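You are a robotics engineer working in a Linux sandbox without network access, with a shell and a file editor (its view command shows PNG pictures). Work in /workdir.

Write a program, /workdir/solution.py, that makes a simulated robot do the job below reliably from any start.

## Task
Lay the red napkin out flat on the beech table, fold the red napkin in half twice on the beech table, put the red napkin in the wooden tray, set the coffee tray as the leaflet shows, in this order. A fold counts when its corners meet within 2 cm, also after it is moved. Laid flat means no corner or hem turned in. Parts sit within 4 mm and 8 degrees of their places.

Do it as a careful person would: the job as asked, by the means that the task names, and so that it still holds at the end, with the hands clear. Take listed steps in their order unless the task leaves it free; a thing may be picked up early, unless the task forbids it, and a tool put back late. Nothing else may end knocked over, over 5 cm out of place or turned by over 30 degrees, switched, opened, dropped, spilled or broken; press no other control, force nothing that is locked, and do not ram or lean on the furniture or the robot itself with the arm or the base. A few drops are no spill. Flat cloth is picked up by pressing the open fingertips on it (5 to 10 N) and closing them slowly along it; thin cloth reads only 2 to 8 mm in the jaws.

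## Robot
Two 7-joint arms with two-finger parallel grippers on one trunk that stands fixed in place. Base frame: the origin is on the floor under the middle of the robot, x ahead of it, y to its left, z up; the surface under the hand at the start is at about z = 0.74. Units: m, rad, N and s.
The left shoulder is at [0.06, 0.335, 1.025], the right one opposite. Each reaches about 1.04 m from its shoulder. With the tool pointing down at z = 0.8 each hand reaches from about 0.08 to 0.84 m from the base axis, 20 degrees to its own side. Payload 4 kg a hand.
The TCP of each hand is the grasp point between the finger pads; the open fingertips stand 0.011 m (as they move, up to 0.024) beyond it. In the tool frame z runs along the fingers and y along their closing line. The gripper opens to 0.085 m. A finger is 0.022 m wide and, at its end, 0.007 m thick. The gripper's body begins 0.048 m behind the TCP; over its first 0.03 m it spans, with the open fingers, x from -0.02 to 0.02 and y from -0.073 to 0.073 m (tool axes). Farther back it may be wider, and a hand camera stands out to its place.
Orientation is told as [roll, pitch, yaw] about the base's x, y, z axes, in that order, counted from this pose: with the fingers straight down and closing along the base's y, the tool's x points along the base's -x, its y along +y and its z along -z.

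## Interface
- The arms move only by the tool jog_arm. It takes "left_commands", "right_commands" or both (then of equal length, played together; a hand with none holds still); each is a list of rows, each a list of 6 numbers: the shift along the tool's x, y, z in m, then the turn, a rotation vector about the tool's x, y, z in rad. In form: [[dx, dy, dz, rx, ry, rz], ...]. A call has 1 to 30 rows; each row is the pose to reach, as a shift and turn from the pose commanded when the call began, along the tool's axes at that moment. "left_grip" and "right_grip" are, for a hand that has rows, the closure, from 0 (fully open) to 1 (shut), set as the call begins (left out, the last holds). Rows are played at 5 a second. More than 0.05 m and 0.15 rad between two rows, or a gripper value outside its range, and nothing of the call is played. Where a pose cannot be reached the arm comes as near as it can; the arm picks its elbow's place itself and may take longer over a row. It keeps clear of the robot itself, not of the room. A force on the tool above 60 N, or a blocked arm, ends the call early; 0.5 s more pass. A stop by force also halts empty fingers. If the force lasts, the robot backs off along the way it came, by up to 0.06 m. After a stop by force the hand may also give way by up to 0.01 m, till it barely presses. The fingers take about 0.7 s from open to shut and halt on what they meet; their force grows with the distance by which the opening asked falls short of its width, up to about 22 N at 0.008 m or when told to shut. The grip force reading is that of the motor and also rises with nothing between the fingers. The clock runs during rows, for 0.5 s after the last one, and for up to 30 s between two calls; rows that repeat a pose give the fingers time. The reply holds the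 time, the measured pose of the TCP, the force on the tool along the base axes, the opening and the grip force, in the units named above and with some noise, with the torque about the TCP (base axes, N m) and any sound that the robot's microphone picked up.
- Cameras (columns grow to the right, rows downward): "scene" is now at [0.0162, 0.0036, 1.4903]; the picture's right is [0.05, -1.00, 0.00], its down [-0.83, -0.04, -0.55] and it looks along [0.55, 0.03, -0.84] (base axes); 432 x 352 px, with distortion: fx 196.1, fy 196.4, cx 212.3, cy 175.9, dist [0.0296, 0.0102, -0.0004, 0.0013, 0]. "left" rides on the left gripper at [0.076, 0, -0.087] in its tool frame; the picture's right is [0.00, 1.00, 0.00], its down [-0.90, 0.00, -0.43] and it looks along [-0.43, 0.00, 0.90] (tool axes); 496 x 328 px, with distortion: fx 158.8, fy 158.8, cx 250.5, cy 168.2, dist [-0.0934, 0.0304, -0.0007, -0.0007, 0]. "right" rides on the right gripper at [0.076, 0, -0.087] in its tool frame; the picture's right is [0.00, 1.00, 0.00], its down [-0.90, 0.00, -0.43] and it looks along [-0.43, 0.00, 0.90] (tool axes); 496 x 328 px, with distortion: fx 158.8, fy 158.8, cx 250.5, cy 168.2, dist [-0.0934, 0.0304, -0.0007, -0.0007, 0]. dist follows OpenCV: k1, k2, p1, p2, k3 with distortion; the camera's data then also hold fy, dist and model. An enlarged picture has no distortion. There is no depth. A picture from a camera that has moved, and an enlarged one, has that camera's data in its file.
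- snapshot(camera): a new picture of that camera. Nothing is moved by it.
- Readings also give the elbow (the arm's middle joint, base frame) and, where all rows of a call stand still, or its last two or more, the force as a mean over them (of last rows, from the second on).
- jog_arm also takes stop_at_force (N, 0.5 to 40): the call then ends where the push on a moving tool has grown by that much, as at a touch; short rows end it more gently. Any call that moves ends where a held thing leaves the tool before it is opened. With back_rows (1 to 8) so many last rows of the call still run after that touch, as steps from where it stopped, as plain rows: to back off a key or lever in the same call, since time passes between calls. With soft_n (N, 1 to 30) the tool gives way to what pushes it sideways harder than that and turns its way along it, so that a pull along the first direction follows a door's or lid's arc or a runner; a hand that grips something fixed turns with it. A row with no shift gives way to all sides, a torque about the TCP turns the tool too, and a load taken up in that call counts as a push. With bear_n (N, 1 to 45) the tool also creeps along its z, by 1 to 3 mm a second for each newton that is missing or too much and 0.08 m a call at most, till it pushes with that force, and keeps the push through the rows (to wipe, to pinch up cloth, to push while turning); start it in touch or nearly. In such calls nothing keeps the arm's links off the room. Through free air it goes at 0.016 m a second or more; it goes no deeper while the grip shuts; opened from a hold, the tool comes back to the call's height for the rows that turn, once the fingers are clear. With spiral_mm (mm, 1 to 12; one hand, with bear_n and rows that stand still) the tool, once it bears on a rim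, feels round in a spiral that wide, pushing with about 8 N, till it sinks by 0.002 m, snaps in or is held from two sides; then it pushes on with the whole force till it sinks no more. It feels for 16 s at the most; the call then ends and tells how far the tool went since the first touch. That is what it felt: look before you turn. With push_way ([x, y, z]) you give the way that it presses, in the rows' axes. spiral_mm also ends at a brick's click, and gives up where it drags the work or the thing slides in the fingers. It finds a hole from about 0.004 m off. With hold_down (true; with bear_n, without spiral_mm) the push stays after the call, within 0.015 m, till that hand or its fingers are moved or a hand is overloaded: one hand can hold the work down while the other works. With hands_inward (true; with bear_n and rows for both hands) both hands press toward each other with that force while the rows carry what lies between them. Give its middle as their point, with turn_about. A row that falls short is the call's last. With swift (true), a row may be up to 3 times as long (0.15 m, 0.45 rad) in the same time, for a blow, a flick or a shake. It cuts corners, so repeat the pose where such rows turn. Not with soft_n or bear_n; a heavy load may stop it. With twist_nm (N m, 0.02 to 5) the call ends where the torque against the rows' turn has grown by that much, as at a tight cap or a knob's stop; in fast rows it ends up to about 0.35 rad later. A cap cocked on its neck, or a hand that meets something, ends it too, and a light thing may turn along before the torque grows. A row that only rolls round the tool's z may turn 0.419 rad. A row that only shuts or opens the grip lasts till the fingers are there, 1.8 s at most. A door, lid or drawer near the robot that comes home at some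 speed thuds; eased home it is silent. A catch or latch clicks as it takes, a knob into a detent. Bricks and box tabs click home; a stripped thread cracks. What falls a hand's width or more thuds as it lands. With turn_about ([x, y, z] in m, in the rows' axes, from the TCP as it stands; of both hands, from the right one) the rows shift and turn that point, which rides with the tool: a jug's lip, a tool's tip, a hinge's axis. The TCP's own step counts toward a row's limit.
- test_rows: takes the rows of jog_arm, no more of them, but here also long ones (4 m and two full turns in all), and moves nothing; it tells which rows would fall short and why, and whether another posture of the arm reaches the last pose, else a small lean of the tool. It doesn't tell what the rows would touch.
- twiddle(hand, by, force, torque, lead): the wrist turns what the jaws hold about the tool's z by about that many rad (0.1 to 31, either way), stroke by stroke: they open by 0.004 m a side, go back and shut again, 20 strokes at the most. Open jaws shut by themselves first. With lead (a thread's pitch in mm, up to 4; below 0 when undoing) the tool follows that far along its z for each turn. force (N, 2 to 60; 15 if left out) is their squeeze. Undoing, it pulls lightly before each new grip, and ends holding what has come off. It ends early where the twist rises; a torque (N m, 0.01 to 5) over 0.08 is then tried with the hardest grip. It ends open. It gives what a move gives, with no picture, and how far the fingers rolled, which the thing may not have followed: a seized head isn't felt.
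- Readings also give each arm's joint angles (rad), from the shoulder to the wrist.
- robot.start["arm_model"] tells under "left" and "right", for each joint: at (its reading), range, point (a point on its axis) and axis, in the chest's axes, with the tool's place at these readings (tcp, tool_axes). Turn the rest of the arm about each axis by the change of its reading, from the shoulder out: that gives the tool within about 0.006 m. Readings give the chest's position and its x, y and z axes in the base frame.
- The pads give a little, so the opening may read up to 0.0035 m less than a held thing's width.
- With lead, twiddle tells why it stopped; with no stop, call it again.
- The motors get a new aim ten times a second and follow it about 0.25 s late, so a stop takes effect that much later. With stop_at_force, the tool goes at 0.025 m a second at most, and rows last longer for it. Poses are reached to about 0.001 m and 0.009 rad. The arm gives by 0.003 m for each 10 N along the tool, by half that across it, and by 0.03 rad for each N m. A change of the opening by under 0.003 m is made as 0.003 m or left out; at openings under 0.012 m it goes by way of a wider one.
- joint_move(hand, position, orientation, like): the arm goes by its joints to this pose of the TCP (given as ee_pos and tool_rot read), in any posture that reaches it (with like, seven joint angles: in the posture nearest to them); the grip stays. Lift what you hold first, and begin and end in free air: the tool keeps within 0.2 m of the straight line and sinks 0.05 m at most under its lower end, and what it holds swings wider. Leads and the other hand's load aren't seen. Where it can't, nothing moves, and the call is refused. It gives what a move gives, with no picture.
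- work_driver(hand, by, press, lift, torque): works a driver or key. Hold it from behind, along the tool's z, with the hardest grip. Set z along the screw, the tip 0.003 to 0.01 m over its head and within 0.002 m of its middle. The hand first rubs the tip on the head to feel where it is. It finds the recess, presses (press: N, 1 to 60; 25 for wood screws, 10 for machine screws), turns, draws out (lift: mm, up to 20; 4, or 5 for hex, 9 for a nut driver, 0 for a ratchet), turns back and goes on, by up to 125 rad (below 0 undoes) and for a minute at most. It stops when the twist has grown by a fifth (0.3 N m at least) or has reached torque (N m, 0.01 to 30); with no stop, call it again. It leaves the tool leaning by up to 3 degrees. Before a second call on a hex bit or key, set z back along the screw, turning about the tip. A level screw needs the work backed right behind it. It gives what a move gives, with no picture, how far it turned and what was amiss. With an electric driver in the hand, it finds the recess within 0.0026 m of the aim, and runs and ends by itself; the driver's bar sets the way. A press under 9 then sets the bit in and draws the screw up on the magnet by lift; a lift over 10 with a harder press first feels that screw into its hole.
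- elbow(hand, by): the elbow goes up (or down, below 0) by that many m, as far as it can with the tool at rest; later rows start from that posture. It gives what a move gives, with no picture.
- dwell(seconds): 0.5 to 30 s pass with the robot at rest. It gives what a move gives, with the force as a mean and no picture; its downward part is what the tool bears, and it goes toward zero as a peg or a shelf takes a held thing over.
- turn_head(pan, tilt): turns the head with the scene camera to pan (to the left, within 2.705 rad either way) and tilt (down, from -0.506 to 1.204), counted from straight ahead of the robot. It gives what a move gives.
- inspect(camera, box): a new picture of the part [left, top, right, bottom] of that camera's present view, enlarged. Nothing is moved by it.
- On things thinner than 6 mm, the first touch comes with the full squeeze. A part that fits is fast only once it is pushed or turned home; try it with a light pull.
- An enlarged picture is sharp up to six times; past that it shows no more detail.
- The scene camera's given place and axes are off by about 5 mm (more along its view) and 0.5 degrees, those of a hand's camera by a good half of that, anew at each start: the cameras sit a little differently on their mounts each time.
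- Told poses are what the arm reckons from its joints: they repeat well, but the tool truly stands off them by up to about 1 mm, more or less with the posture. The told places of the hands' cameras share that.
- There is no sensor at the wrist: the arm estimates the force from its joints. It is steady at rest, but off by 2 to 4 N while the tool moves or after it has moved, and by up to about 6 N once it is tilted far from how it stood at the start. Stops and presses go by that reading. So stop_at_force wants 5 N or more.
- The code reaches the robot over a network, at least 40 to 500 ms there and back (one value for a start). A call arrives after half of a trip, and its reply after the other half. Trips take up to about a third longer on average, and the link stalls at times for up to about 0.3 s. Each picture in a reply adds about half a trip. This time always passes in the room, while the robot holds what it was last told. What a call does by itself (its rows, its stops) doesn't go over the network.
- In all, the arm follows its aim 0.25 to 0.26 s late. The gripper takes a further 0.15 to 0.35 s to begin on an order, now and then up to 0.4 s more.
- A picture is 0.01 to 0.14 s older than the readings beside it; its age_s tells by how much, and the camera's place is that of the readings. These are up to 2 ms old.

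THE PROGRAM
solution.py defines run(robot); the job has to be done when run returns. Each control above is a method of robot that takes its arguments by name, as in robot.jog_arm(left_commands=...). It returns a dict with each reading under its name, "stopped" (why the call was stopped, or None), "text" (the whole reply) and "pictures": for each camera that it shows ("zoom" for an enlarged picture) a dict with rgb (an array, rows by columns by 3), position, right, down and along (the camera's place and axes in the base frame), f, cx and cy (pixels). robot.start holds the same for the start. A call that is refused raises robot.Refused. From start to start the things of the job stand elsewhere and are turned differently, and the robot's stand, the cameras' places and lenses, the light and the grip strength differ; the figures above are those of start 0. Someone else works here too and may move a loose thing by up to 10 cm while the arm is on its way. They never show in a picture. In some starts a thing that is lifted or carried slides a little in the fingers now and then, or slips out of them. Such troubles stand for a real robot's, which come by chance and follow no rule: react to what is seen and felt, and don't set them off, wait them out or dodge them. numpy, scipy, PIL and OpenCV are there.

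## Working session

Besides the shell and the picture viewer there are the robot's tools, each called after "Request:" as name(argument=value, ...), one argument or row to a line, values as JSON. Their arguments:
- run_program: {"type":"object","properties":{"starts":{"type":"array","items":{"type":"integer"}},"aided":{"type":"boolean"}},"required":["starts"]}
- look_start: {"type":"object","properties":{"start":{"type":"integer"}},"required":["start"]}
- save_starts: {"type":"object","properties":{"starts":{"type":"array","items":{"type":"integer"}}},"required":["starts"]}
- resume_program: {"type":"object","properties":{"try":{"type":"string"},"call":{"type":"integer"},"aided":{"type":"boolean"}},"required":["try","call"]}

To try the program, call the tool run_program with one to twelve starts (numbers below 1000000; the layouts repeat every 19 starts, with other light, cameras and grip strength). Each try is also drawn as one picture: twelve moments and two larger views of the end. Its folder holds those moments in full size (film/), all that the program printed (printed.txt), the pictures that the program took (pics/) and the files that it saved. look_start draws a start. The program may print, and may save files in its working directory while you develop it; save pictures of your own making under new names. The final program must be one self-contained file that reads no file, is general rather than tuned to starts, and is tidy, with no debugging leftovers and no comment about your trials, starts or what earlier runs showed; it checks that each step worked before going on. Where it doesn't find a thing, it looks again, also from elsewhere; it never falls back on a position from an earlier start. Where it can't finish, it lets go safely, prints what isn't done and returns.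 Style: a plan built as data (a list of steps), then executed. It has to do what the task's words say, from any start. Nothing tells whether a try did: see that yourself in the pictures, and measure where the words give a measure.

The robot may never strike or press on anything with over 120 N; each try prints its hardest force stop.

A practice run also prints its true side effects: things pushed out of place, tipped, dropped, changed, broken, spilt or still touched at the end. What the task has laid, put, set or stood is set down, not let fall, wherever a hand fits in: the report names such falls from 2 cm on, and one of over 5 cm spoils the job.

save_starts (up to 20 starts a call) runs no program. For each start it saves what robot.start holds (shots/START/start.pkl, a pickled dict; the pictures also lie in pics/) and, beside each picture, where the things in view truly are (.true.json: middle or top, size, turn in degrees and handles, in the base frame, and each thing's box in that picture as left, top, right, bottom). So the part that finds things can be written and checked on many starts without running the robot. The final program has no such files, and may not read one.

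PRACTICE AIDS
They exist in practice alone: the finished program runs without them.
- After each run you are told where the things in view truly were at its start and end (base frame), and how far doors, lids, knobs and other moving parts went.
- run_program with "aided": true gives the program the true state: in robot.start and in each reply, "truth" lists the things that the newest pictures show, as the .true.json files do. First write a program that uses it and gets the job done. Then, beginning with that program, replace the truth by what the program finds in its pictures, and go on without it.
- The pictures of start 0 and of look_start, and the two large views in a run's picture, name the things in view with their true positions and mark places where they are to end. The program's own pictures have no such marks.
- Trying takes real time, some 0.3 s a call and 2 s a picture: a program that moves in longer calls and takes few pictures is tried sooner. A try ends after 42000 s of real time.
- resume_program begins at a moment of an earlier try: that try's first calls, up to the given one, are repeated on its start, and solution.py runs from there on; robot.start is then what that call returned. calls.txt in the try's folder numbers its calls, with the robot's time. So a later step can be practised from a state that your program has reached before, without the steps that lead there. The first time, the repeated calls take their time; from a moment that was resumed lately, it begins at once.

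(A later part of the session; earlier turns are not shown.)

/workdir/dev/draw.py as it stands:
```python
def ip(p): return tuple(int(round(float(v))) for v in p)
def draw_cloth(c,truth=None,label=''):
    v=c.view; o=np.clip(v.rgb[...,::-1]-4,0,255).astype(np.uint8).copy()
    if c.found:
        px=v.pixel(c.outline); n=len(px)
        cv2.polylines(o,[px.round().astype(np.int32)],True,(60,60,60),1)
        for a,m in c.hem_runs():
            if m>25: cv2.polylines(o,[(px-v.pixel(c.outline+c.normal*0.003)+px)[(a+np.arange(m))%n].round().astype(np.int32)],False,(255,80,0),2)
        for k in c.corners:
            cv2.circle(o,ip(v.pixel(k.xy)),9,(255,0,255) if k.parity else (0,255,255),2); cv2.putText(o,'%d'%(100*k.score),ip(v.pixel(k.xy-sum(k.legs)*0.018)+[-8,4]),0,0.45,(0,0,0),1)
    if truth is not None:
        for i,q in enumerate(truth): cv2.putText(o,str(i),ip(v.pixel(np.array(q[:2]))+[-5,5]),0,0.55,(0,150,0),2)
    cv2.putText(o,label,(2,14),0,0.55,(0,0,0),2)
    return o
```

Request:
run_program(
  starts=[200,201,202,203,204,205,206,207,208,209,210,211],
)

```text
start 200: the program ran to its end; ended at 1410 s after 710 calls; force stops 0; side effects: guest basket was pushed out of place; picture: runs/042_start200/film.png
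truly, at the start (base frame, m): red napkin middle [0.419, -0.043, 0.756], its own corners [[0.399, -0.043, 0.74], [0.508, -0.057, 0.741], [0.383, -0.073, 0.745], [0.303, 0.003, 0.741]], 22% lying open; beech table top [0.6, -0.07, 0.74], turned -90.0 degrees; wooden tray inside top [0.471, 0.196, 0.745], turned -92.0 degrees; copper coffee tray middle [0.301, -0.406, 0.745], turned -90.0 degrees; coffee saucer middle [0.54, -0.327, 0.754], turned -78.0 degrees; small water tumbler middle [0.441, -0.319, 0.78], turned -78.0 degrees; brass sweet dish middle [0.462, -0.398, 0.757], turned -78.0 degrees; lemon cologne bottle middle [0.493, -0.453, 0.784], turned -78.0 degrees; guest cup middle [0.592, -0.465, 0.772], turned 113.0 degrees; domed dish lid middle [0.486, -0.515, 0.767], turned -78.0 degrees; wooden tray middle [0.471, 0.196, 0.754], turned -92.0 degrees; crockery tray middle [0.52, -0.405, 0.744], turned -78.0 degrees; coffee tray leaflet middle [0.752, -0.107, 0.873], turned -96.0 degrees
truly, at the end (base frame, m): red napkin middle [0.47, -0.009, 0.745], its own corners [[0.546, -0.142, 0.741], [0.493, 0.124, 0.754], [0.32, 0.119, 0.743], [0.412, -0.144, 0.74]], 65% lying open; beech table top [0.6, -0.07, 0.74], turned -90.0 degrees; wooden tray inside top [0.471, 0.375, 0.745], turned -93.0 degrees; copper coffee tray middle [0.301, -0.406, 0.745], turned -90.0 degrees; coffee saucer middle [0.54, -0.327, 0.754], turned -78.0 degrees; small water tumbler middle [0.441, -0.319, 0.78], turned -78.0 degrees; brass sweet dish middle [0.462, -0.398, 0.757], turned -78.0 degrees; lemon cologne bottle middle [0.493, -0.453, 0.784], turned -78.0 degrees; guest cup middle [0.592, -0.465, 0.772], turned 113.0 degrees; domed dish lid middle [0.486, -0.515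, 0.767], turned -78.0 degrees; wooden tray middle [0.471, 0.375, 0.754], turned -93.0 degrees; crockery tray middle [0.52, -0.405, 0.744], turned -78.0 degrees
flat 204;  the second fold is not true; flat 739;  the second fold is not true; flat 981;  the second fold is not true; time up;

start 201: the program ran to its end; ended at 578 s after 337 calls; force stops 1, the hardest at 61 N; side effects: none; picture: runs/042_start201/film.png
truly, at the start (base frame, m): red napkin middle [0.459, -0.019, 0.762], its own corners [[0.443, -0.025, 0.741], [0.546, -0.038, 0.741], [0.467, -0.051, 0.786], [0.35, 0.019, 0.741]], 18% lying open; beech table top [0.6, 0.03, 0.74], turned -90.0 degrees; wooden tray inside top [0.405, 0.384, 0.745], turned -89.0 degrees; copper coffee tray middle [0.302, -0.274, 0.745], turned -89.0 degrees; coffee saucer middle [0.54, -0.227, 0.754], turned -78.0 degrees; small water tumbler middle [0.441, -0.219, 0.78], turned -78.0 degrees; brass sweet dish middle [0.462, -0.298, 0.757], turned -78.0 degrees; lemon cologne bottle middle [0.493, -0.353, 0.784], turned -78.0 degrees; guest cup middle [0.609, -0.355, 0.772], turned 36.0 degrees; domed dish lid middle [0.486, -0.415, 0.767], turned -78.0 degrees; crockery tray middle [0.52, -0.305, 0.744], turned -78.0 degrees; coffee tray leaflet middle [0.675, 0.103, 0.873], turned -94.0 degrees; wooden tray middle [0.405, 0.384, 0.754], turned -89.0 degrees
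truly, at the end (base frame, m): red napkin middle [0.394, 0.405, 0.749], its own corners [[0.332, 0.34, 0.758], [0.333, 0.329, 0.754], [0.335, 0.331, 0.76], [0.343, 0.325, 0.767]], 26% lying open; beech table top [0.6, 0.03, 0.74], turned -90.0 degrees; wooden tray inside top [0.407, 0.396, 0.745], turned -88.0 degrees; copper coffee tray middle [0.302, -0.274, 0.745], turned -89.0 degrees; coffee saucer middle [0.3, -0.209, 0.754], turned -90.0 degrees; small water tumbler middle [0.338, -0.315, 0.78], turned -89.0 degrees; brass sweet dish middle [0.278, -0.361, 0.757], turned -86.0 degrees; lemon cologne bottle middle [0.258, -0.29, 0.784], turned -81.0 degrees; guest cup middle [0.301, -0.219, 0.777], turned -89.0 degrees; domed dish lid middle [0.279, -0.361, 0.788], turned -93.0 degrees; wooden tray middle [0.407, 0.396, 0.754], turned -88.0 degrees; crockery tray middle [0.52, -0.305, 0.744], turned -78.0 degrees; coffee tray leaflet middle [0.675, 0.103, 0.873], turned -94.0 degrees
flat 231; (est 7) fold2 308; (est 16) tray 341; end 578 real 4186;

start 202: the program ran to its end; ended at 1777 s after 1011 calls; force stops 0; side effects: none; picture: runs/042_start202/film.png
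truly, at the start (base frame, m): red napkin middle [0.406, 0.063, 0.758], its own corners [[0.388, 0.068, 0.741], [0.506, 0.062, 0.741], [0.395, 0.022, 0.766], [0.277, 0.096, 0.741]], 22% lying open; beech table top [0.6, 0.03, 0.74], turned -90.0 degrees; wooden tray inside top [0.456, 0.303, 0.745], turned -76.0 degrees; copper coffee tray middle [0.312, -0.288, 0.745], turned -91.0 degrees; coffee saucer middle [0.54, -0.227, 0.754], turned -78.0 degrees; small water tumbler middle [0.441, -0.218, 0.78], turned -78.0 degrees; brass sweet dish middle [0.462, -0.298, 0.757], turned -78.0 degrees; lemon cologne bottle middle [0.493, -0.353, 0.784], turned -78.0 degrees; guest cup middle [0.597, -0.402, 0.772], turned -74.0 degrees; domed dish lid middle [0.486, -0.414, 0.767], turned -78.0 degrees; wooden tray middle [0.456, 0.303, 0.754], turned -76.0 degrees; crockery tray middle [0.52, -0.305, 0.744], turned -78.0 degrees; coffee tray leaflet middle [0.757, 0.012, 0.873], turned -89.0 degrees
truly, at the end (base frame, m): red napkin middle [0.47, 0.323, 0.75], its own corners [[0.471, 0.227, 0.747], [0.486, 0.228, 0.759], [0.466, 0.228, 0.752], [0.474, 0.222, 0.746]], 25% lying open; beech table top [0.6, 0.03, 0.74], turned -90.0 degrees; wooden tray inside top [0.455, 0.314, 0.745], turned -75.0 degrees; copper coffee tray middle [0.312, -0.288, 0.745], turned -91.0 degrees; coffee saucer middle [0.311, -0.224, 0.754], turned -84.0 degrees; small water tumbler middle [0.347, -0.33, 0.78], turned -90.0 degrees; brass sweet dish middle [0.287, -0.374, 0.757], turned -89.0 degrees; lemon cologne bottle middle [0.267, -0.304, 0.784], turned -91.0 degrees; guest cup middle [0.31, -0.232, 0.777], turned -88.0 degrees; domed dish lid middle [0.287, -0.374, 0.788],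 turned -91.0 degrees; wooden tray middle [0.455, 0.314, 0.754], turned -75.0 degrees; crockery tray middle [0.52, -0.305, 0.744], turned -78.0 degrees
flat 1216;  the second fold is not true; flat 1484; (est 12) fold2 1553; (est 17) tray 1581; end 1776 real 18099;

start 203: the program ran to its end; ended at 1390 s after 741 calls; force stops 0; side effects: none; picture: runs/042_start203/film.png
truly, at the start (base frame, m): red napkin middle [0.415, 0.04, 0.762], its own corners [[0.423, 0.049, 0.741], [0.529, 0.017, 0.741], [0.375, -0.003, 0.775], [0.283, 0.09, 0.741]], 24% lying open; beech table top [0.65, -0.02, 0.74], turned -90.0 degrees; wooden tray inside top [0.489, 0.235, 0.745], turned -81.0 degrees; copper coffee tray middle [0.359, -0.357, 0.745], turned -89.0 degrees; coffee saucer middle [0.59, -0.277, 0.754], turned -78.0 degrees; small water tumbler middle [0.491, -0.269, 0.78], turned -78.0 degrees; brass sweet dish middle [0.512, -0.348, 0.757], turned -78.0 degrees; lemon cologne bottle middle [0.543, -0.403, 0.784], turned -78.0 degrees; guest cup middle [0.627, -0.402, 0.772], turned -78.0 degrees; domed dish lid middle [0.536, -0.465, 0.767], turned -78.0 degrees; crockery tray middle [0.57, -0.355, 0.744], turned -78.0 degrees; wooden tray middle [0.489, 0.235, 0.754], turned -81.0 degrees; coffee tray leaflet middle [0.802, -0.088, 0.873], turned -88.0 degrees
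truly, at the end (base frame, m): red napkin middle [0.496, 0.252, 0.75], its own corners [[0.466, 0.162, 0.746], [0.465, 0.162, 0.75], [0.473, 0.153, 0.759], [0.465, 0.163, 0.749]], 25% lying open; beech table top [0.65, -0.02, 0.74], turned -90.0 degrees; wooden tray inside top [0.489, 0.243, 0.745], turned -80.0 degrees; copper coffee tray middle [0.359, -0.357, 0.745], turned -89.0 degrees; coffee saucer middle [0.358, -0.292, 0.754], turned -84.0 degrees; small water tumbler middle [0.396, -0.4, 0.78], turned -89.0 degrees; brass sweet dish middle [0.336, -0.445, 0.757], turned -89.0 degrees; lemon cologne bottle middle [0.315, -0.375, 0.784], turned -89.0 degrees; guest cup middle [0.359, -0.303, 0.777], turned -89.0 degrees; domed dish lid middle [0.337, -0.445, 0.788], turned -89.0 degrees; crockery tray middle [0.57, -0.355, 0.744], turned -78.0 degrees; wooden tray middle [0.489, 0.243, 0.754], turned -80.0 degrees
flat 118;  the second fold is not true; flat 398;  the first fold is not true; flat 514; (est 17)  the second fold is not true; flat 714;  the second fold is not true; flat 1034; (est 14) fold2 1112; (est 16) tray 1147; end 1390 real 12386;

start 204: the program ran to its end; ended at 1516 s after 741 calls; force stops 0; side effects: guest basket was pushed out of place; picture: runs/042_start204/film.png
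truly, at the start (base frame, m): red napkin middle [0.363, -0.114, 0.758], its own corners [[0.373, -0.104, 0.741], [0.487, -0.116, 0.742], [0.338, -0.164, 0.773], [0.219, -0.091, 0.741]], 27% lying open; beech table top [0.6, -0.07, 0.74], turned -90.0 degrees; wooden tray inside top [0.376, 0.291, 0.745], turned -103.0 degrees; copper coffee tray middle [0.303, -0.366, 0.745], turned -84.0 degrees; coffee saucer middle [0.543, -0.323, 0.754], turned -75.0 degrees; small water tumbler middle [0.443, -0.32, 0.78], turned -75.0 degrees; brass sweet dish middle [0.468, -0.398, 0.757], turned -75.0 degrees; lemon cologne bottle middle [0.502, -0.451, 0.784], turned -75.0 degrees; guest cup middle [0.618, -0.442, 0.772], turned -17.0 degrees; domed dish lid middle [0.498, -0.513, 0.767], turned -75.0 degrees; crockery tray middle [0.526, -0.402, 0.744], turned -75.0 degrees; wooden tray middle [0.376, 0.291, 0.754], turned -103.0 degrees; coffee tray leaflet middle [0.737, -0.135, 0.873], turned -81.0 degrees
truly, at the end (base frame, m): red napkin middle [0.366, 0.029, 0.742], its own corners [[0.298, 0.176, 0.741], [0.301, -0.117, 0.741], [0.301, -0.116, 0.745], [0.3, 0.176, 0.742]], 50% lying open; beech table top [0.6, -0.07, 0.74], turned -90.0 degrees; wooden tray inside top [0.376, 0.387, 0.745], turned -103.0 degrees; copper coffee tray middle [0.303, -0.366, 0.745], turned -84.0 degrees; coffee saucer middle [0.543, -0.323, 0.754], turned -75.0 degrees; small water tumbler middle [0.443, -0.32, 0.78], turned -75.0 degrees; brass sweet dish middle [0.468, -0.398, 0.757], turned -75.0 degrees; lemon cologne bottle middle [0.502, -0.451, 0.784], turned -75.0 degrees; guest cup middle [0.618, -0.442, 0.772], turned -17.0 degrees; domed dish lid middle [0.498,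 -0.513, 0.767], turned -75.0 degrees; wooden tray middle [0.376, 0.387, 0.754], turned -103.0 degrees; crockery tray middle [0.526, -0.402, 0.744], turned -75.0 degrees
flat 467;  the second fold is not true; flat 721;  the second fold is not true; flat 1268;  the second fold is not true; flat 1491; time up;

start 205: the program ran to its end; ended at 403 s after 280 calls; force stops 0; side effects: none; picture: runs/042_start205/film.png
truly, at the start (base frame, m): red napkin middle [0.353, -0.018, 0.762], its own corners [[0.359, -0.01, 0.74], [0.462, -0.035, 0.744], [0.319, -0.063, 0.777], [0.214, 0.016, 0.741]], 24% lying open; beech table top [0.6, 0.03, 0.74], turned -90.0 degrees; wooden tray inside top [0.431, 0.234, 0.745], turned -85.0 degrees; copper coffee tray middle [0.31, -0.3, 0.745], turned -90.0 degrees; coffee saucer middle [0.54, -0.227, 0.754], turned -78.0 degrees; small water tumbler middle [0.441, -0.219, 0.78], turned -78.0 degrees; brass sweet dish middle [0.462, -0.298, 0.757], turned -78.0 degrees; lemon cologne bottle middle [0.493, -0.353, 0.784], turned -78.0 degrees; guest cup middle [0.577, -0.352, 0.772], turned -78.0 degrees; domed dish lid middle [0.486, -0.415, 0.767], turned -78.0 degrees; wooden tray middle [0.431, 0.234, 0.754], turned -85.0 degrees; coffee tray leaflet middle [0.722, 0.065, 0.873], turned -94.0 degrees; crockery tray middle [0.52, -0.305, 0.744], turned -78.0 degrees
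truly, at the end (base frame, m): red napkin middle [0.443, 0.245, 0.75], its own corners [[0.41, 0.152, 0.749], [0.424, 0.153, 0.747], [0.399, 0.17, 0.762], [0.409, 0.154, 0.767]], 25% lying open; beech table top [0.6, 0.03, 0.74], turned -90.0 degrees; wooden tray inside top [0.433, 0.239, 0.745], turned -84.0 degrees; copper coffee tray middle [0.31, -0.3, 0.745], turned -90.0 degrees; coffee saucer middle [0.311, -0.236, 0.754], turned -98.0 degrees; small water tumbler middle [0.346, -0.342, 0.78], turned -90.0 degrees; brass sweet dish middle [0.285, -0.386, 0.757], turned -91.0 degrees; lemon cologne bottle middle [0.267, -0.316, 0.784], turned -91.0 degrees; guest cup middle [0.313, -0.246, 0.777], turned -90.0 degrees; domed dish lid middle [0.286, -0.386, 0.788], turned -90.0 degrees; wooden tray middle [0.433, 0.239, 0.754], turned -84.0 degrees; crockery tray middle [0.52, -0.305, 0.744], turned -78.0 degrees
flat 101; (est 16) fold2 170; (est 17) tray 197; end 403 real 2712;

start 206: the program ran to its end; ended at 1427 s after 746 calls; force stops 0; side effects: none; picture: runs/042_start206/film.png
truly, at the start (base frame, m): red napkin middle [0.426, -0.048, 0.758], its own corners [[0.416, -0.039, 0.741], [0.531, -0.052, 0.742], [0.465, -0.033, 0.767], [0.311, 0.015, 0.742]], 25% lying open; beech table top [0.65, -0.02, 0.74], turned -90.0 degrees; wooden tray inside top [0.441, 0.217, 0.745], turned -104.0 degrees; copper coffee tray middle [0.342, -0.355, 0.745], turned -91.0 degrees; coffee saucer middle [0.564, -0.243, 0.757], turned 92.0 degrees; small water tumbler middle [0.491, -0.269, 0.78], turned -78.0 degrees; brass sweet dish middle [0.512, -0.348, 0.757], turned -78.0 degrees; lemon cologne bottle middle [0.543, -0.403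, 0.784], turned -78.0 degrees; guest cup middle [0.627, -0.402, 0.772], turned -78.0 degrees; domed dish lid middle [0.536, -0.464, 0.767], turned -78.0 degrees; wooden tray middle [0.441, 0.217, 0.754], turned -104.0 degrees; crockery tray middle [0.57, -0.355, 0.744], turned -78.0 degrees; coffee tray leaflet middle [0.808, -0.052, 0.873], turned -100.0 degrees
truly, at the end (base frame, m): red napkin middle [0.456, 0.214, 0.748], its own corners [[0.486, 0.117, 0.746], [0.484, 0.118, 0.751], [0.48, 0.123, 0.755], [0.482, 0.116, 0.746]], 26% lying open; beech table top [0.65, -0.02, 0.74], turned -90.0 degrees; wooden tray inside top [0.441, 0.222, 0.745], turned -103.0 degrees; copper coffee tray middle [0.342, -0.355, 0.745], turned -91.0 degrees; coffee saucer middle [0.343, -0.29, 0.754], turned 80.0 degrees; small water tumbler middle [0.377, -0.397, 0.78], turned -90.0 degrees; brass sweet dish middle [0.317, -0.441, 0.757], turned -91.0 degrees; lemon cologne bottle middle [0.298, -0.37, 0.784], turned -90.0 degrees; guest cup middle [0.343, -0.3, 0.777], turned -91.0 degrees; domed dish lid middle [0.316, -0.441, 0.788], turned -93.0 degrees; crockery tray middle [0.57, -0.355, 0.744], turned -78.0 degrees; wooden tray middle [0.441, 0.222, 0.754], turned -103.0 degrees
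flat 115; (est 18)  the second fold is not true; flat 427;  the second fold is not true; flat 592;  the second fold is not true; flat 812; (est 32)  the second fold is not true; flat 1078; (est 12) fold2 1156; (est 9) tray 1190; end 1427 real 14210;

start 207: the program ran to its end; ended at 1482 s after 786 calls; force stops 0; side effects: guest basket was pushed out of place; picture: runs/042_start207/film.png
truly, at the start (base frame, m): red napkin middle [0.445, -0.069, 0.757], its own corners [[0.455, -0.05, 0.741], [0.56, -0.061, 0.741], [0.465, -0.117, 0.78], [0.316, -0.015, 0.741]], 26% lying open; beech table top [0.65, -0.02, 0.74], turned -90.0 degrees; wooden tray inside top [0.484, 0.227, 0.745], turned -120.0 degrees; copper coffee tray middle [0.356, -0.328, 0.745], turned -91.0 degrees; coffee saucer middle [0.59, -0.277, 0.754], turned -78.0 degrees; small water tumbler middle [0.491, -0.269, 0.78], turned -78.0 degrees; brass sweet dish middle [0.512, -0.348, 0.757], turned -78.0 degrees; lemon cologne bottle middle [0.543, -0.403, 0.784], turned -78.0 degrees; guest cup middle [0.662, -0.409, 0.772], turned -20.0 degrees; domed dish lid middle [0.536, -0.465, 0.767], turned -78.0 degrees; wooden tray middle [0.484, 0.227, 0.754], turned -120.0 degrees; crockery tray middle [0.57, -0.355, 0.744], turned -78.0 degrees; coffee tray leaflet middle [0.792, -0.078, 0.873], turned -93.0 degrees
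truly, at the end (base frame, m): red napkin middle [0.421, -0.038, 0.746], its own corners [[0.354, -0.104, 0.749], [0.354, -0.094, 0.77], [0.36, -0.107, 0.744], [0.358, -0.093, 0.744]], 25% lying open; beech table top [0.65, -0.02, 0.74], turned -90.0 degrees; wooden tray inside top [0.488, 0.422, 0.745], turned -121.0 degrees; copper coffee tray middle [0.356, -0.328, 0.745], turned -91.0 degrees; coffee saucer middle [0.59, -0.277, 0.754], turned -78.0 degrees; small water tumbler middle [0.491, -0.269, 0.78], turned -78.0 degrees; brass sweet dish middle [0.512, -0.348, 0.757], turned -78.0 degrees; lemon cologne bottle middle [0.543, -0.403, 0.784], turned -78.0 degrees; guest cup middle [0.662, -0.409, 0.772], turned -20.0 degrees; domed dish lid middle [0.536, -0.465, 0.767], turned -78.0 degrees; wooden tray middle [0.488, 0.422, 0.754], turned -121.0 degrees; crockery tray middle [0.57, -0.355, 0.744], turned -78.0 degrees
flat 105;  the second fold is not true; flat 343;  the second fold is not true; flat 630;  the second fold is not true; flat 872; (est 13) fold2 943; (est 18)  the napkin does not lie folded in the wooden tray; flat 1412; time up;

start 208: the program ran to its end; ended at 943 s after 537 calls; force stops 0; side effects: none; picture: runs/042_start208/film.png
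truly, at the start (base frame, m): red napkin middle [0.432, 0.039, 0.758], its own corners [[0.427, 0.034, 0.741], [0.537, 0.047, 0.741], [0.455, 0.009, 0.785], [0.292, 0.025, 0.741]], 23% lying open; beech table top [0.65, 0.03, 0.74], turned -90.0 degrees; wooden tray inside top [0.428, 0.29, 0.745], turned -102.0 degrees; copper coffee tray middle [0.35, -0.285, 0.745], turned -92.0 degrees; coffee saucer middle [0.59, -0.227, 0.754], turned -78.0 degrees; small water tumbler middle [0.491, -0.219, 0.78], turned -78.0 degrees; brass sweet dish middle [0.512, -0.298, 0.757], turned -78.0 degrees; lemon cologne bottle middle [0.543, -0.353, 0.784], turned -78.0 degrees; guest cup middle [0.627, -0.352, 0.772], turned -78.0 degrees; domed dish lid middle [0.536, -0.415, 0.767], turned -78.0 degrees; crockery tray middle [0.57, -0.305, 0.744], turned -78.0 degrees; wooden tray middle [0.428, 0.29, 0.754], turned -102.0 degrees; coffee tray leaflet middle [0.775, 0.031, 0.873], turned -89.0 degrees
truly, at the end (base frame, m): red napkin middle [0.435, 0.305, 0.749], its own corners [[0.468, 0.217, 0.751], [0.463, 0.214, 0.754], [0.462, 0.209, 0.747], [0.458, 0.213, 0.755]], 25% lying open; beech table top [0.65, 0.03, 0.74], turned -90.0 degrees; wooden tray inside top [0.429, 0.294, 0.745], turned -102.0 degrees; copper coffee tray middle [0.35, -0.285, 0.745], turned -92.0 degrees; coffee saucer middle [0.354, -0.22, 0.754], turned -99.0 degrees; small water tumbler middle [0.386, -0.328, 0.78], turned -92.0 degrees; brass sweet dish middle [0.323, -0.37, 0.757], turned -92.0 degrees; lemon cologne bottle middle [0.305, -0.3, 0.784], turned -102.0 degrees; guest cup middle [0.353, -0.23, 0.777], turned -95.0 degrees; domed dish lid middle [0.322, -0.37, 0.788],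 turned -89.0 degrees; wooden tray middle [0.429, 0.294, 0.754], turned -102.0 degrees; crockery tray middle [0.57, -0.305, 0.744], turned -78.0 degrees
flat 233; (est 17)  the second fold is not true; flat 628; (est 9) fold2 699; (est 10) tray 730; end 943 real 9363;

start 209: the program ran to its end; ended at 662 s after 382 calls; force stops 0; side effects: none; picture: runs/042_start209/film.png
truly, at the start (base frame, m): red napkin middle [0.348, 0.021, 0.762], its own corners [[0.337, 0.018, 0.741], [0.433, 0.04, 0.741], [0.354, 0.007, 0.788], [0.227, 0.003, 0.741]], 21% lying open; beech table top [0.6, 0.03, 0.74], turned -90.0 degrees; wooden tray inside top [0.395, 0.237, 0.745], turned -120.0 degrees; copper coffee tray middle [0.305, -0.269, 0.745], turned -94.0 degrees; coffee saucer middle [0.54, -0.227, 0.754], turned -78.0 degrees; small water tumbler middle [0.441, -0.218, 0.78], turned -78.0 degrees; brass sweet dish middle [0.462, -0.298, 0.757], turned -78.0 degrees; lemon cologne bottle middle [0.493, -0.353, 0.784], turned -78.0 degrees; guest cup middle [0.577, -0.352, 0.772], turned -78.0 degrees; domed dish lid middle [0.486, -0.414, 0.767], turned -78.0 degrees; crockery tray middle [0.52, -0.305, 0.744], turned -78.0 degrees; wooden tray middle [0.395, 0.237, 0.754], turned -120.0 degrees; coffee tray leaflet middle [0.74, -0.052, 0.873], turned -82.0 degrees
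truly, at the end (base frame, m): red napkin middle [0.407, 0.248, 0.75], its own corners [[0.417, 0.151, 0.746], [0.418, 0.156, 0.764], [0.41, 0.16, 0.763], [0.415, 0.149, 0.746]], 25% lying open; beech table top [0.6, 0.03, 0.74], turned -90.0 degrees; wooden tray inside top [0.395, 0.241, 0.745], turned -121.0 degrees; copper coffee tray middle [0.305, -0.269, 0.745], turned -94.0 degrees; coffee saucer middle [0.31, -0.204, 0.754], turned -93.0 degrees; small water tumbler middle [0.338, -0.312, 0.78], turned -94.0 degrees; brass sweet dish middle [0.275, -0.353, 0.757], turned -94.0 degrees; lemon cologne bottle middle [0.26, -0.282, 0.784], turned -94.0 degrees; guest cup middle [0.311, -0.214, 0.777], turned -94.0 degrees; domed dish lid middle [0.274, -0.352, 0.788], turned -94.0 degrees; wooden tray middle [0.395, 0.241, 0.754], turned -121.0 degrees; crockery tray middle [0.52, -0.305, 0.744], turned -78.0 degrees
flat 312; (est 10) fold2 389; (est 10) tray 420; end 662 real 5109;

start 210: the program ran to its end; ended at 595 s after 364 calls; force stops 0; side effects: none; picture: runs/042_start210/film.png
truly, at the start (base frame, m): red napkin middle [0.346, 0.019, 0.76], its own corners [[0.354, 0.036, 0.74], [0.446, -0.009, 0.741], [0.328, 0.013, 0.792], [0.217, 0.081, 0.741]], 25% lying open; beech table top [0.6, 0.03, 0.74], turned -90.0 degrees; wooden tray inside top [0.362, 0.293, 0.745], turned -89.0 degrees; copper coffee tray middle [0.305, -0.273, 0.745], turned -94.0 degrees; coffee saucer middle [0.54, -0.227, 0.754], turned -78.0 degrees; small water tumbler middle [0.441, -0.218, 0.78], turned -78.0 degrees; brass sweet dish middle [0.462, -0.298, 0.757], turned -78.0 degrees; lemon cologne bottle middle [0.493, -0.353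, 0.784], turned -78.0 degrees; guest cup middle [0.577, -0.352, 0.772], turned -78.0 degrees; domed dish lid middle [0.486, -0.414, 0.767], turned -78.0 degrees; wooden tray middle [0.362, 0.293, 0.754], turned -89.0 degrees; coffee tray leaflet middle [0.754, -0.041, 0.873], turned -79.0 degrees; crockery tray middle [0.52, -0.305, 0.744], turned -78.0 degrees
truly, at the end (base frame, m): red napkin middle [0.376, 0.279, 0.75], its own corners [[0.344, 0.185, 0.749], [0.345, 0.192, 0.76], [0.355, 0.187, 0.757], [0.344, 0.195, 0.759]], 26% lying open; beech table top [0.6, 0.03, 0.74], turned -90.0 degrees; wooden tray inside top [0.361, 0.282, 0.745], turned -90.0 degrees; copper coffee tray middle [0.305, -0.273, 0.745], turned -94.0 degrees; coffee saucer middle [0.31, -0.208, 0.754], turned -94.0 degrees; small water tumbler middle [0.338, -0.318, 0.78], turned -94.0 degrees; brass sweet dish middle [0.274, -0.357, 0.757], turned -93.0 degrees; lemon cologne bottle middle [0.26, -0.285, 0.784], turned -93.0 degrees; guest cup middle [0.31, -0.218, 0.777], turned -94.0 degrees; domed dish lid middle [0.274, -0.357, 0.788], turned -94.0 degrees; wooden tray middle [0.361, 0.282, 0.754], turned -90.0 degrees; crockery tray middle [0.52, -0.305, 0.744], turned -78.0 degrees
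flat 258; (est 14) fold2 333; (est 13) tray 365; end 594 real 4068;

start 211: the program ran to its end; ended at 915 s after 490 calls; force stops 0; side effects: none; picture: runs/042_start211/film.png
truly, at the start (base frame, m): red napkin middle [0.491, -0.089, 0.761], its own corners [[0.479, -0.089, 0.74], [0.573, -0.099, 0.746], [0.446, -0.112, 0.765], [0.361, -0.079, 0.741]], 21% lying open; beech table top [0.6, -0.07, 0.74], turned -90.0 degrees; wooden tray inside top [0.385, 0.294, 0.745], turned -91.0 degrees; copper coffee tray middle [0.302, -0.441, 0.745], turned -90.0 degrees; coffee saucer middle [0.54, -0.327, 0.754], turned -78.0 degrees; small water tumbler middle [0.441, -0.319, 0.78], turned -78.0 degrees; brass sweet dish middle [0.462, -0.398, 0.757], turned -78.0 degrees; lemon cologne bottle middle [0.493, -0.453, 0.784], turned -78.0 degrees; guest cup middle [0.577, -0.452, 0.772], turned -78.0 degrees; domed dish lid middle [0.486, -0.515, 0.767], turned -78.0 degrees; crockery tray middle [0.52, -0.405, 0.744], turned -78.0 degrees; coffee tray leaflet middle [0.657, -0.023, 0.873], turned -86.0 degrees; wooden tray middle [0.385, 0.294, 0.754], turned -91.0 degrees
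truly, at the end (base frame, m): red napkin middle [0.399, 0.303, 0.748], its own corners [[0.373, 0.208, 0.751], [0.369, 0.205, 0.747], [0.371, 0.218, 0.756], [0.371, 0.212, 0.761]], 26% lying open; beech table top [0.6, -0.07, 0.74], turned -90.0 degrees; wooden tray inside top [0.383, 0.301, 0.745], turned -92.0 degrees; copper coffee tray middle [0.302, -0.441, 0.745], turned -90.0 degrees; coffee saucer middle [0.303, -0.378, 0.754], turned -91.0 degrees; small water tumbler middle [0.338, -0.484, 0.78], turned -90.0 degrees; brass sweet dish middle [0.278, -0.528, 0.757], turned -90.0 degrees; lemon cologne bottle middle [0.258, -0.458, 0.784], turned -91.0 degrees; guest cup middle [0.302, -0.39, 0.777], turned -89.0 degrees; domed dish lid middle [0.278, -0.529, 0.788], turned -90.0 degrees; wooden tray middle [0.383, 0.301, 0.754], turned -92.0 degrees; crockery tray middle [0.52, -0.405, 0.744], turned -78.0 degrees
flat 570; (est 9) fold2 645; (est 12) tray 676; end 915 real 7929;
```

```bash
cd /workdir; for s in 200 201 202 203 204 205 206 207 208 209 210 211; do echo "== $s"; grep -E '^(LOOK|PRINT|SHORT|SPREAD|HEM)' runs/042_start$s/log.txt | awk '/done: fold the napkin in half real/{f=1} f{print} /fold the napkin in half again/{f=0}' | grep -v 'done: fold the napkin in half real' | cut -c1-150 | sed 's/corners.*//' ; done
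```

```text
== 200
LOOK 10 call 121 t 231.6 area 0.509 hem 0.49 sides [.147,.298,.148,.297] bulge 0.003 blunt [2,3,3,0] 
SHORT -5.4
SHORT -4.3
HEM [.366,-.119] [.366,-.109]
LOOK 11 call 146 t 278.4 area 0.247 hem 0.62 sides [.149,.147,.146,.14] bulge 0.009 blunt [-3,10,1,3] 
PRINT 278 s,could not fold the napkin in half again: the second fold is not true real 2753
LOOK 35 call 408 t 766.9 area 0.505 hem 0.48 sides [.147,.304,.147,.291] bulge 0.007 blunt [-1,4,5,4] 
SHORT -4.2
HEM [.365,-.12] [.365,-.11]
LOOK 36 call 431 t 812.8 area 0.252 hem 0.25 sides [.148,.143,.149,.153] bulge 0.007 blunt [0,7,-1,12] 
PRINT 813 s,could not fold the napkin in half again: the second fold is not true real 8066
LOOK 46 call 530 t 1008.7 area 0.515 hem 0.70 sides [.144,.311,.151,.295] bulge 0.011 blunt [-2,10,6,1] 
SHORT 24.3
SHORT 3.6
HEM [.371,-.117] [.371,-.102]
LOOK 47 call 556 t 1059.1 area 0.274 hem 0.53 sides [.149,.169,.142,.156] bulge 0.010 blunt [0,3,1,10] 
PRINT 1059 s,could not fold the napkin in half again: the second fold is not true real 10929
== 201
LOOK 11 call 130 t 259.5 area 0.506 hem 0.89 sides [.146,.294,.151,.294] bulge 0.005 blunt [0,1,5,2] 
SHORT 2.2
SHORT -3.0
HEM [.369,-.049] [.369,-.043]
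LOOK 12 call 155 t 307.8 area 0.254 hem 0.23 sides [.146,.151,.149,.148] bulge 0.011 blunt [-4,6,7,1] 
SHORT [1.6,4.8]
SPREAD 7.5 even [.81,.85,.92,.96]
PRINT 308 s,done: fold the napkin in half again real 2856
== 202
LOOK 49 call 664 t 1242.1 area 0.521 hem 0.92 sides [.148,.302,.152,.297] bulge 0.004 blunt [2,4,3,1] 
SHORT -6.9
SHORT -5.3
HEM [.361,-.065] [.361,-.056]
LOOK 50 call 690 t 1286.4 area 0.277 hem 0.26 sides [.182,.153,.148,.152] bulge 0.026 blunt [1,24,-1,7] 
PRINT 1286 s,could not fold the napkin in half again: the second fold is not true real 12659
LOOK 61 call 807 t 1510.5 area 0.525 hem 0.47 sides [.153,.302,.155,.296] bulge 0.007 blunt [6,9,4,2] 
SHORT 0.7
HEM [.36,-.059] [.36,-.051]
LOOK 62 call 830 t 1552.6 area 0.271 hem 0.52 sides [.16,.155,.152,.146] bulge 0.011 blunt [3,6,9,3] 
SHORT [3.4,11.0]
SPREAD 12.4 even [.94,.88,.93,.92]
PRINT 1553 s,done: fold the napkin in half again real 16272
== 203
LOOK 07 call 77 t 144.0 area 0.524 hem 0.49 sides [.155,.305,.144,.296] bulge 0.007 blunt [-1,3,2,2] 
SHORT 14.1
SHORT -3.3
HEM [.411,-.123] [.412,-.11]
LOOK 08 call 102 t 194.1 area 0.289 hem 0.70 sides [.153,.165,.149,.165] bulge 0.005 blunt [0,6,1,4] 
PRINT 194 s,could not fold the napkin in half again: the second fold is not true real 1724
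LOOK 27 call 280 t 543.0 area 0.515 hem 0.71 sides [.152,.302,.15,.288] bulge 0.006 blunt [0,7,2,-2] 
SHORT 14.0
SHORT -3.2
HEM [.409,-.115] [.409,-.109]
LOOK 28 call 305 t 594.1 area 0.265 hem 0.26 sides [.148,.15,.154,.156] bulge 0.011 blunt [-1,6,3,11] 
SHORT [-.6,1.4]
SPREAD 17.3 even [.87,.85,.87,.87]
PRINT 594 s,could not fold the napkin in half again: the second fold is not true real 5514
LOOK 36 call 374 t 740.6 area 0.518 hem 0.92 sides [.149,.3,.15,.299] bulge 0.004 blunt [0,4,4,1] 
SHORT 26.3
SHORT 7.2
HEM [.409,-.12] [.409,-.11]
LOOK 37 call 400 t 791.6 area 0.294 hem 0.46 sides [.152,.172,.154,.162] bulge 0.006 blunt [0,5,6,2] 
PRINT 792 s,could not fold the napkin in half again: the second fold is not true real 7545
LOOK 51 call 537 t 1062.6 area 0.520 hem 0.96 sides [.151,.302,.148,.298] bulge 0.004 blunt [0,4,1,1] 
SHORT -4.1
HEM [.413,-.122] [.413,-.112]
LOOK 52 call 560 t 1111.5 area 0.264 hem 0.45 sides [.148,.149,.154,.153] bulge 0.007 blunt [-2,4,4,4] 
SHORT [1.3,1.0]
SPREAD 13.8 even [.91,.93,.95,.95]
PRINT 1112 s,done: fold the napkin in half again real 10650
== 204
LOOK 18 call 231 t 495.2 area 0.512 hem 0.42 sides [.151,.297,.147,.296] bulge 0.007 blunt [0,3,4,1] 
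SHORT 20.4
SHORT -1.5
HEM [.362,-.12] [.362,-.108]
LOOK 19 call 256 t 544.8 area 0.288 hem 0.70 sides [.152,.166,.147,.167] bulge 0.008 blunt [1,5,-2,7] 
PRINT 545 s,could not fold the napkin in half again: the second fold is not true real 5461
LOOK 29 call 359 t 745.6 area 0.512 hem 0.54 sides [.149,.295,.149,.298] bulge 0.008 blunt [0,4,-1,7] 
SHORT 15.1
SHORT -2.1
HEM [.368,-.121] [.368,-.111]
LOOK 30 call 384 t 794.1 area 0.284 hem 0.86 sides [.152,.159,.15,.164] bulge 0.004 blunt [1,3,2,4] 
PRINT 794 s,could not fold the napkin in half again: the second fold is not true real 8048
LOOK 51 call 630 t 1296.8 area 0.524 hem 0.44 sides [.15,.306,.15,.298] bulge 0.006 blunt [-1,5,6,0] 
SHORT 24.3
SHORT 2.4
HEM [.364,-.126] [.364,-.114]
LOOK 52 call 656 t 1345.2 area 0.289 hem 0.71 sides [.152,.175,.147,.158] bulge 0.010 blunt [1,6,13,-3] 
PRINT 1345 s,could not fold the napkin in half again: the second fold is not true real 14001
== 205
LOOK 07 call 76 t 126.7 area 0.516 hem 0.60 sides [.155,.298,.149,.294] bulge 0.008 blunt [8,5,5,-4] 
SHORT -4.7
HEM [.403,-.071] [.401,-.059]
LOOK 08 call 99 t 169.5 area 0.268 hem 0.36 sides [.156,.152,.156,.152] bulge 0.010 blunt [11,12,6,10] 
SHORT [6.1,6.7]
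SPREAD 15.5 even [.85,.86,.95,.93]
PRINT 170 s,done: fold the napkin in half again real 1552
== 206
LOOK 07 call 77 t 144.8 area 0.528 hem 0.57 sides [.152,.302,.153,.299] bulge 0.008 blunt [-1,1,5,1] 
SHORT -5.7
SHORT -5.1
HEM [.418,-.122] [.418,-.114]
LOOK 08 call 103 t 196.3 area 0.268 hem 0.84 sides [.152,.158,.153,.146] bulge 0.007 blunt [-2,5,7,1] 
SHORT [-.8,10.1]
SPREAD 18.1 even [.89,.92,.93,.93]
PRINT 196 s,could not fold the napkin in half again: the second fold is not true real 1847
LOOK 19 call 217 t 452.2 area 0.520 hem 0.85 sides [.151,.3,.149,.296] bulge 0.004 blunt [1,2,3,-1] 
SHORT 18.2
SHORT -1.8
HEM [.414,-.12] [.414,-.109]
LOOK 20 call 242 t 501.6 area 0.284 hem 0.58 sides [.153,.164,.155,.151] bulge 0.012 blunt [0,2,4,4] 
PRINT 502 s,could not fold the napkin in half again: the second fold is not true real 5045
LOOK 28 call 305 t 620.3 area 0.515 hem 0.80 sides [.141,.305,.154,.296] bulge 0.014 blunt [-3,3,3,2] 
SHORT 19.3
SHORT -2.0
HEM [.419,-.122] [.419,-.111]
LOOK 29 call 330 t 669.0 area 0.271 hem 0.38 sides [.156,.154,.143,.16] bulge 0.010 blunt [0,5,4,3] 
PRINT 669 s,could not fold the napkin in half again: the second fold is not true real 6923
LOOK 38 call 413 t 841.6 area 0.521 hem 0.97 sides [.149,.303,.15,.298] bulge 0.005 blunt [0,4,3,0] 
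SHORT -5.9
SHORT -4.7
HEM [.412,-.122] [.412,-.115]
LOOK 39 call 438 t 889.8 area 0.275 hem 0.46 sides [.154,.16,.142,.159] bulge 0.009 blunt [-1,7,3,1] 
SHORT [-2.3,-1.4]
SPREAD 31.9 even [.85,.83,.93,.94]
PRINT 890 s,could not fold the napkin in half again: the second fold is not true real 9402
LOOK 49 call 540 t 1106.7 area 0.526 hem 0.65 sides [.15,.305,.15,.298] bulge 0.005 blunt [-1,3,4,2] 
SHORT -5.8
SHORT -4.9
HEM [.414,-.122] [.414,-.114]
LOOK 50 call 565 t 1155.8 area 0.267 hem 0.78 sides [.15,.153,.155,.147] bulge 0.008 blunt [-3,3,2,5] 
SHORT [3.4,4.3]
SPREAD 12.0 even [.9,.94,.95,.94]
PRINT 1156 s,done: fold the napkin in half again real 12446
== 207
LOOK 07 call 77 t 130.4 area 0.511 hem 0.60 sides [.153,.299,.143,.294] bulge 0.008 blunt [0,3,2,0] 
SHORT 22.7
SHORT -.0
HEM [.432,-.11] [.432,-.108]
LOOK 08 call 102 t 176.5 area 0.284 hem 0.46 sides [.158,.164,.146,.162] bulge 0.012 blunt [3,6,2,8] 
PRINT 176 s,could not fold the napkin in half again: the second fold is not true real 1593
LOOK 19 call 205 t 365.5 area 0.506 hem 0.46 sides [.15,.305,.143,.294] bulge 0.006 blunt [2,3,4,4] 
SHORT 1.3
SHORT -1.6
HEM [.428,-.113] [.428,-.107]
LOOK 20 call 230 t 408.3 area 0.267 hem 0.45 sides [.15,.156,.15,.153] bulge 0.008 blunt [3,5,4,9] 
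PRINT 408 s,could not fold the napkin in half again: the second fold is not true real 3779
LOOK 31 call 347 t 655.8 area 0.499 hem 0.91 sides [.146,.297,.147,.293] bulge 0.006 blunt [1,4,1,0] 
SHORT 26.0
SHORT 4.0
HEM [.423,-.107] [.423,-.099]
LOOK 32 call 373 t 700.2 area 0.281 hem 0.33 sides [.151,.163,.141,.171] bulge 0.009 blunt [4,2,1,9] 
PRINT 700 s,could not fold the napkin in half again: the second fold is not true real 7333
LOOK 43 call 480 t 898.8 area 0.511 hem 0.44 sides [.148,.3,.147,.294] bulge 0.009 blunt [0,0,2,6] 
SHORT 3.3
SHORT -2.2
HEM [.425,-.111] [.425,-.108]
LOOK 44 call 505 t 943.2 area 0.257 hem 0.49 sides [.145,.148,.152,.15] bulge 0.008 blunt [-3,5,2,3] 
SHORT [4.4,8.3]
SPREAD 13.2 even [.8,.89,.91,.92]
PRINT 943 s,done: fold the napkin in half again real 9893
LOOK 68 call 763 t 1438.6 area 0.506 hem 0.57 sides [.148,.303,.147,.293] bulge 0.007 blunt [-1,5,6,4] 
SHORT -1.9
HEM [.428,-.112] [.428,-.104]
LOOK 69 call 786 t 1481.4 area 0.252 hem 0.56 sides [.149,.153,.145,.147] bulge 0.007 blunt [-1,9,5,6] 
PRINT time up real 17047
== 208
LOOK 11 call 133 t 259.4 area 0.511 hem 0.59 sides [.148,.303,.151,.29] bulge 0.005 blunt [-1,4,6,-1] 
SHORT -2.9
HEM [.417,-.069] [.417,-.063]
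LOOK 12 call 156 t 304.3 area 0.265 hem 0.40 sides [.151,.159,.149,.145] bulge 0.005 blunt [-1,4,6,0] 
SHORT [3.8,10.1]
SPREAD 17.1 even [.9,.92,.89,.95]
PRINT 304 s,could not fold the napkin in half again: the second fold is not true real 3119
LOOK 27 call 331 t 652.6 area 0.520 hem 0.59 sides [.147,.305,.151,.297] bulge 0.005 blunt [-1,6,3,-1] 
SHORT -5.1
SHORT -4.5
HEM [.42,-.071] [.419,-.061]
LOOK 28 call 356 t 699.1 area 0.264 hem 0.53 sides [.155,.15,.148,.15] bulge 0.005 blunt [2,6,4,-1] 
SHORT [5.3,5.6]
SPREAD 9.1 even [.9,.83,.94,.95]
PRINT 699 s,done: fold the napkin in half again real 7854
== 209
LOOK 15 call 179 t 342.7 area 0.495 hem 0.42 sides [.148,.294,.145,.288] bulge 0.005 blunt [0,2,2,-2] 
SHORT -.2
HEM [.369,-.04] [.369,-.036]
LOOK 16 call 202 t 389.4 area 0.249 hem 0.68 sides [.144,.144,.149,.151] bulge 0.008 blunt [-2,3,1,9] 
SHORT [-.6,5.0]
SPREAD 9.6 even [.9,.91,.9,.9]
PRINT 389 s,done: fold the napkin in half again real 3524
== 210
LOOK 13 call 160 t 285.4 area 0.518 hem 0.95 sides [.151,.3,.151,.294] bulge 0.005 blunt [0,5,5,0] 
SHORT -1.4
HEM [.371,-.051] [.371,-.05]
LOOK 14 call 183 t 333.1 area 0.260 hem 0.48 sides [.151,.157,.146,.149] bulge 0.007 blunt [1,7,9,6] 
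SHORT [.5,9.8]
SPREAD 14.1 even [.81,.92,.89,.91]
PRINT 333 s,done: fold the napkin in half again real 2812
== 211
LOOK 24 call 285 t 598.5 area 0.506 hem 0.57 sides [.141,.306,.152,.293] bulge 0.010 blunt [-3,6,4,2] 
SHORT -3.0
HEM [.369,-.116] [.369,-.108]
LOOK 25 call 308 t 644.8 area 0.255 hem 0.71 sides [.146,.151,.146,.147] bulge 0.005 blunt [-1,3,1,1] 
SHORT [2.0,4.8]
SPREAD 8.6 even [.95,.93,.91,.95]
PRINT 645 s,done: fold the napkin in half again real 6428
```

```bash
cd /workdir; cat dev/zq.py; cat dev/t.py; ls runs/042_start200 | head -80 | tr '\n' ' '
```

```text
"""zq.py run cols px start:tag ... : close top views of the folded napkin with its true corners"""
import sys; exec(open('/workdir/dev/t.py').read())
def looks(run,s):
    d=f'/workdir/runs/{run}_start{s}'; pm=picmap(d); out={}; L=open(d+'/log.txt').read().split('\n')
    for i,l in enumerate(L):
        if l.startswith(('LOOK','INTO')):
            w=l.split(); t=L[i+1].split(); im=cv2.imread(d+'/top_%s.png'%w[1])
            out[w[1]]=(pm[int(w[3])],eval(t[4]) if t and t[0]=='TRUE' else None,t[2] if t else '',w[0]=='INTO')
    return out
def where(P,z):
    c=P.position[:2]+P.axes[2,:2]*(z-P.position[2])/P.axes[2,2]; v=TopView(P,c-0.4,c+0.4,0.002,z)
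    m=(v.red>0.85)&(v.yellow<0.3)&v.seen; m=ndimage.binary_opening(m,np.ones((2,2))); l,n=ndimage.label(ndimage.binary_dilation(m,iterations=8))
    k=np.argmax(np.bincount(l[m])); return v.xy[m&(l==k)].mean(0)
if __name__=='__main__':
    run,cols,px=sys.argv[1],int(sys.argv[2]),int(sys.argv[3]); ims=[]; R=float(os.environ.get('R',0.115))
    for a in sys.argv[4:]:
        s,tag=a.split(':'); f,C,op,tray=looks(run,s)[tag]; P=loadpic(f); z=0.747 if tray else 0.742; c=where(P,z)
        v=TopView(P,c-R,c+R,2*R/px,z); o=np.clip(v.rgb[...,::-1]-4,0,255).astype(np.uint8).copy()
        for i,q in enumerate(C or []):
            p=ip(v.pixel(np.array(q[:2]))); cv2.circle(o,p,2,[(0,200,0),(255,0,0),(0,0,0),(0,255,255)][i],-1)
        cv2.putText(o,a+' z'+','.join('%d'%(1000*q[2]-740) for q in C or []),(2,12),0,0.45,(0,0,0),1); ims.append(o)
    grid(ims,cols)
import sys,json,glob,pickle,os,importlib.util,time
import numpy as np,cv2
def build(*parts):
    ns={}
    exec(compile(''.join(open(f).read() for f in sorted(glob.glob('/workdir/src/*.py'))),'sol','exec'),ns); return ns
globals().update(build())
def loadpic(path):
    p=json.load(open(path[:-4]+'.json')); p['rgb']=cv2.imread(path)[:,:,::-1].copy(); return Picture(p)
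def grid(ims,cols,out='/tmp/m0.png',scale=1):
    H=max(i.shape[0] for i in ims);W=max(i.shape[1] for i in ims); rows=(len(ims)+cols-1)//cols
    M=np.zeros((rows*H,cols*W,3),np.uint8)
    for k,i in enumerate(ims):
        r,c=divmod(k,cols); M[r*H:r*H+i.shape[0],c*W:c*W+i.shape[1]]=i
    if scale!=1: M=cv2.resize(M,None,fx=scale,fy=scale,interpolation=cv2.INTER_AREA)
    cv2.imwrite(out,M)
exec(open('/workdir/dev/draw.py').read())
def picmap(d):
    """log call number -> picture file"""
    ns=[int(l.split()[0][1:]) for l in open(d+'/log.txt') if l.startswith('#') and l.split()[1] in('snapshot','inspect')]
    fs=[f for f in sorted(glob.glob(d+'/pics/*.png')) if not f.split('/')[-1].startswith('000')]
    return dict(zip(ns,fs[-len(ns):] if len(fs)>len(ns) else fs))
calls.txt film film.png log.txt pics printed.txt solution.py top_01.png top_02.png top_03.png top_04.png top_05.png top_06.png top_07.png top_08.png top_09.png top_10.png top_11.png top_12.png top_13.png top_14.png top_15.png top_16.png top_17.png top_18.png top_19.png top_20.png top_21.png top_22.png top_23.png top_24.png top_25.png top_26.png top_27.png top_28.png top_29.png top_30.png top_31.png top_32.png top_33.png top_34.png top_35.png top_36.png top_37.png top_38.png top_39.png top_40.png top_41.png top_42.png top_43.png top_44.png top_45.png top_46.png top_47.png top_48.png top_49.png top_50.png top_51.png top_52.png top_53.png top_54.png top_55.png top_56.png top_57.png top_58.png top_59.png 
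```

```bash
cd /workdir; python3 dev/zq.py 042 6 300 200:11 200:36 200:47 202:50 203:08 203:37 204:19 204:30 204:52 206:08 206:20 206:29 206:39 207:08 207:20 207:32 207:69 208:12 201:12 202:62 203:52 209:16 210:14 211:25
```

```text
Traceback (most recent call last):
  File "/workdir/dev/zq.py", line 17, in <module>
    s,tag=a.split(':'); f,C,op,tray=looks(run,s)[tag]; P=loadpic(f); z=0.747 if tray else 0.742; c=where(P,z)
                                    ~~~~~^^^^^^^
  File "/workdir/dev/zq.py", line 8, in looks
    out[w[1]]=(pm[int(w[3])],eval(t[4]) if t and t[0]=='TRUE' else None,t[2] if t else '',w[0]=='INTO')
                                                                        ~^^^
IndexError: list index out of range
```

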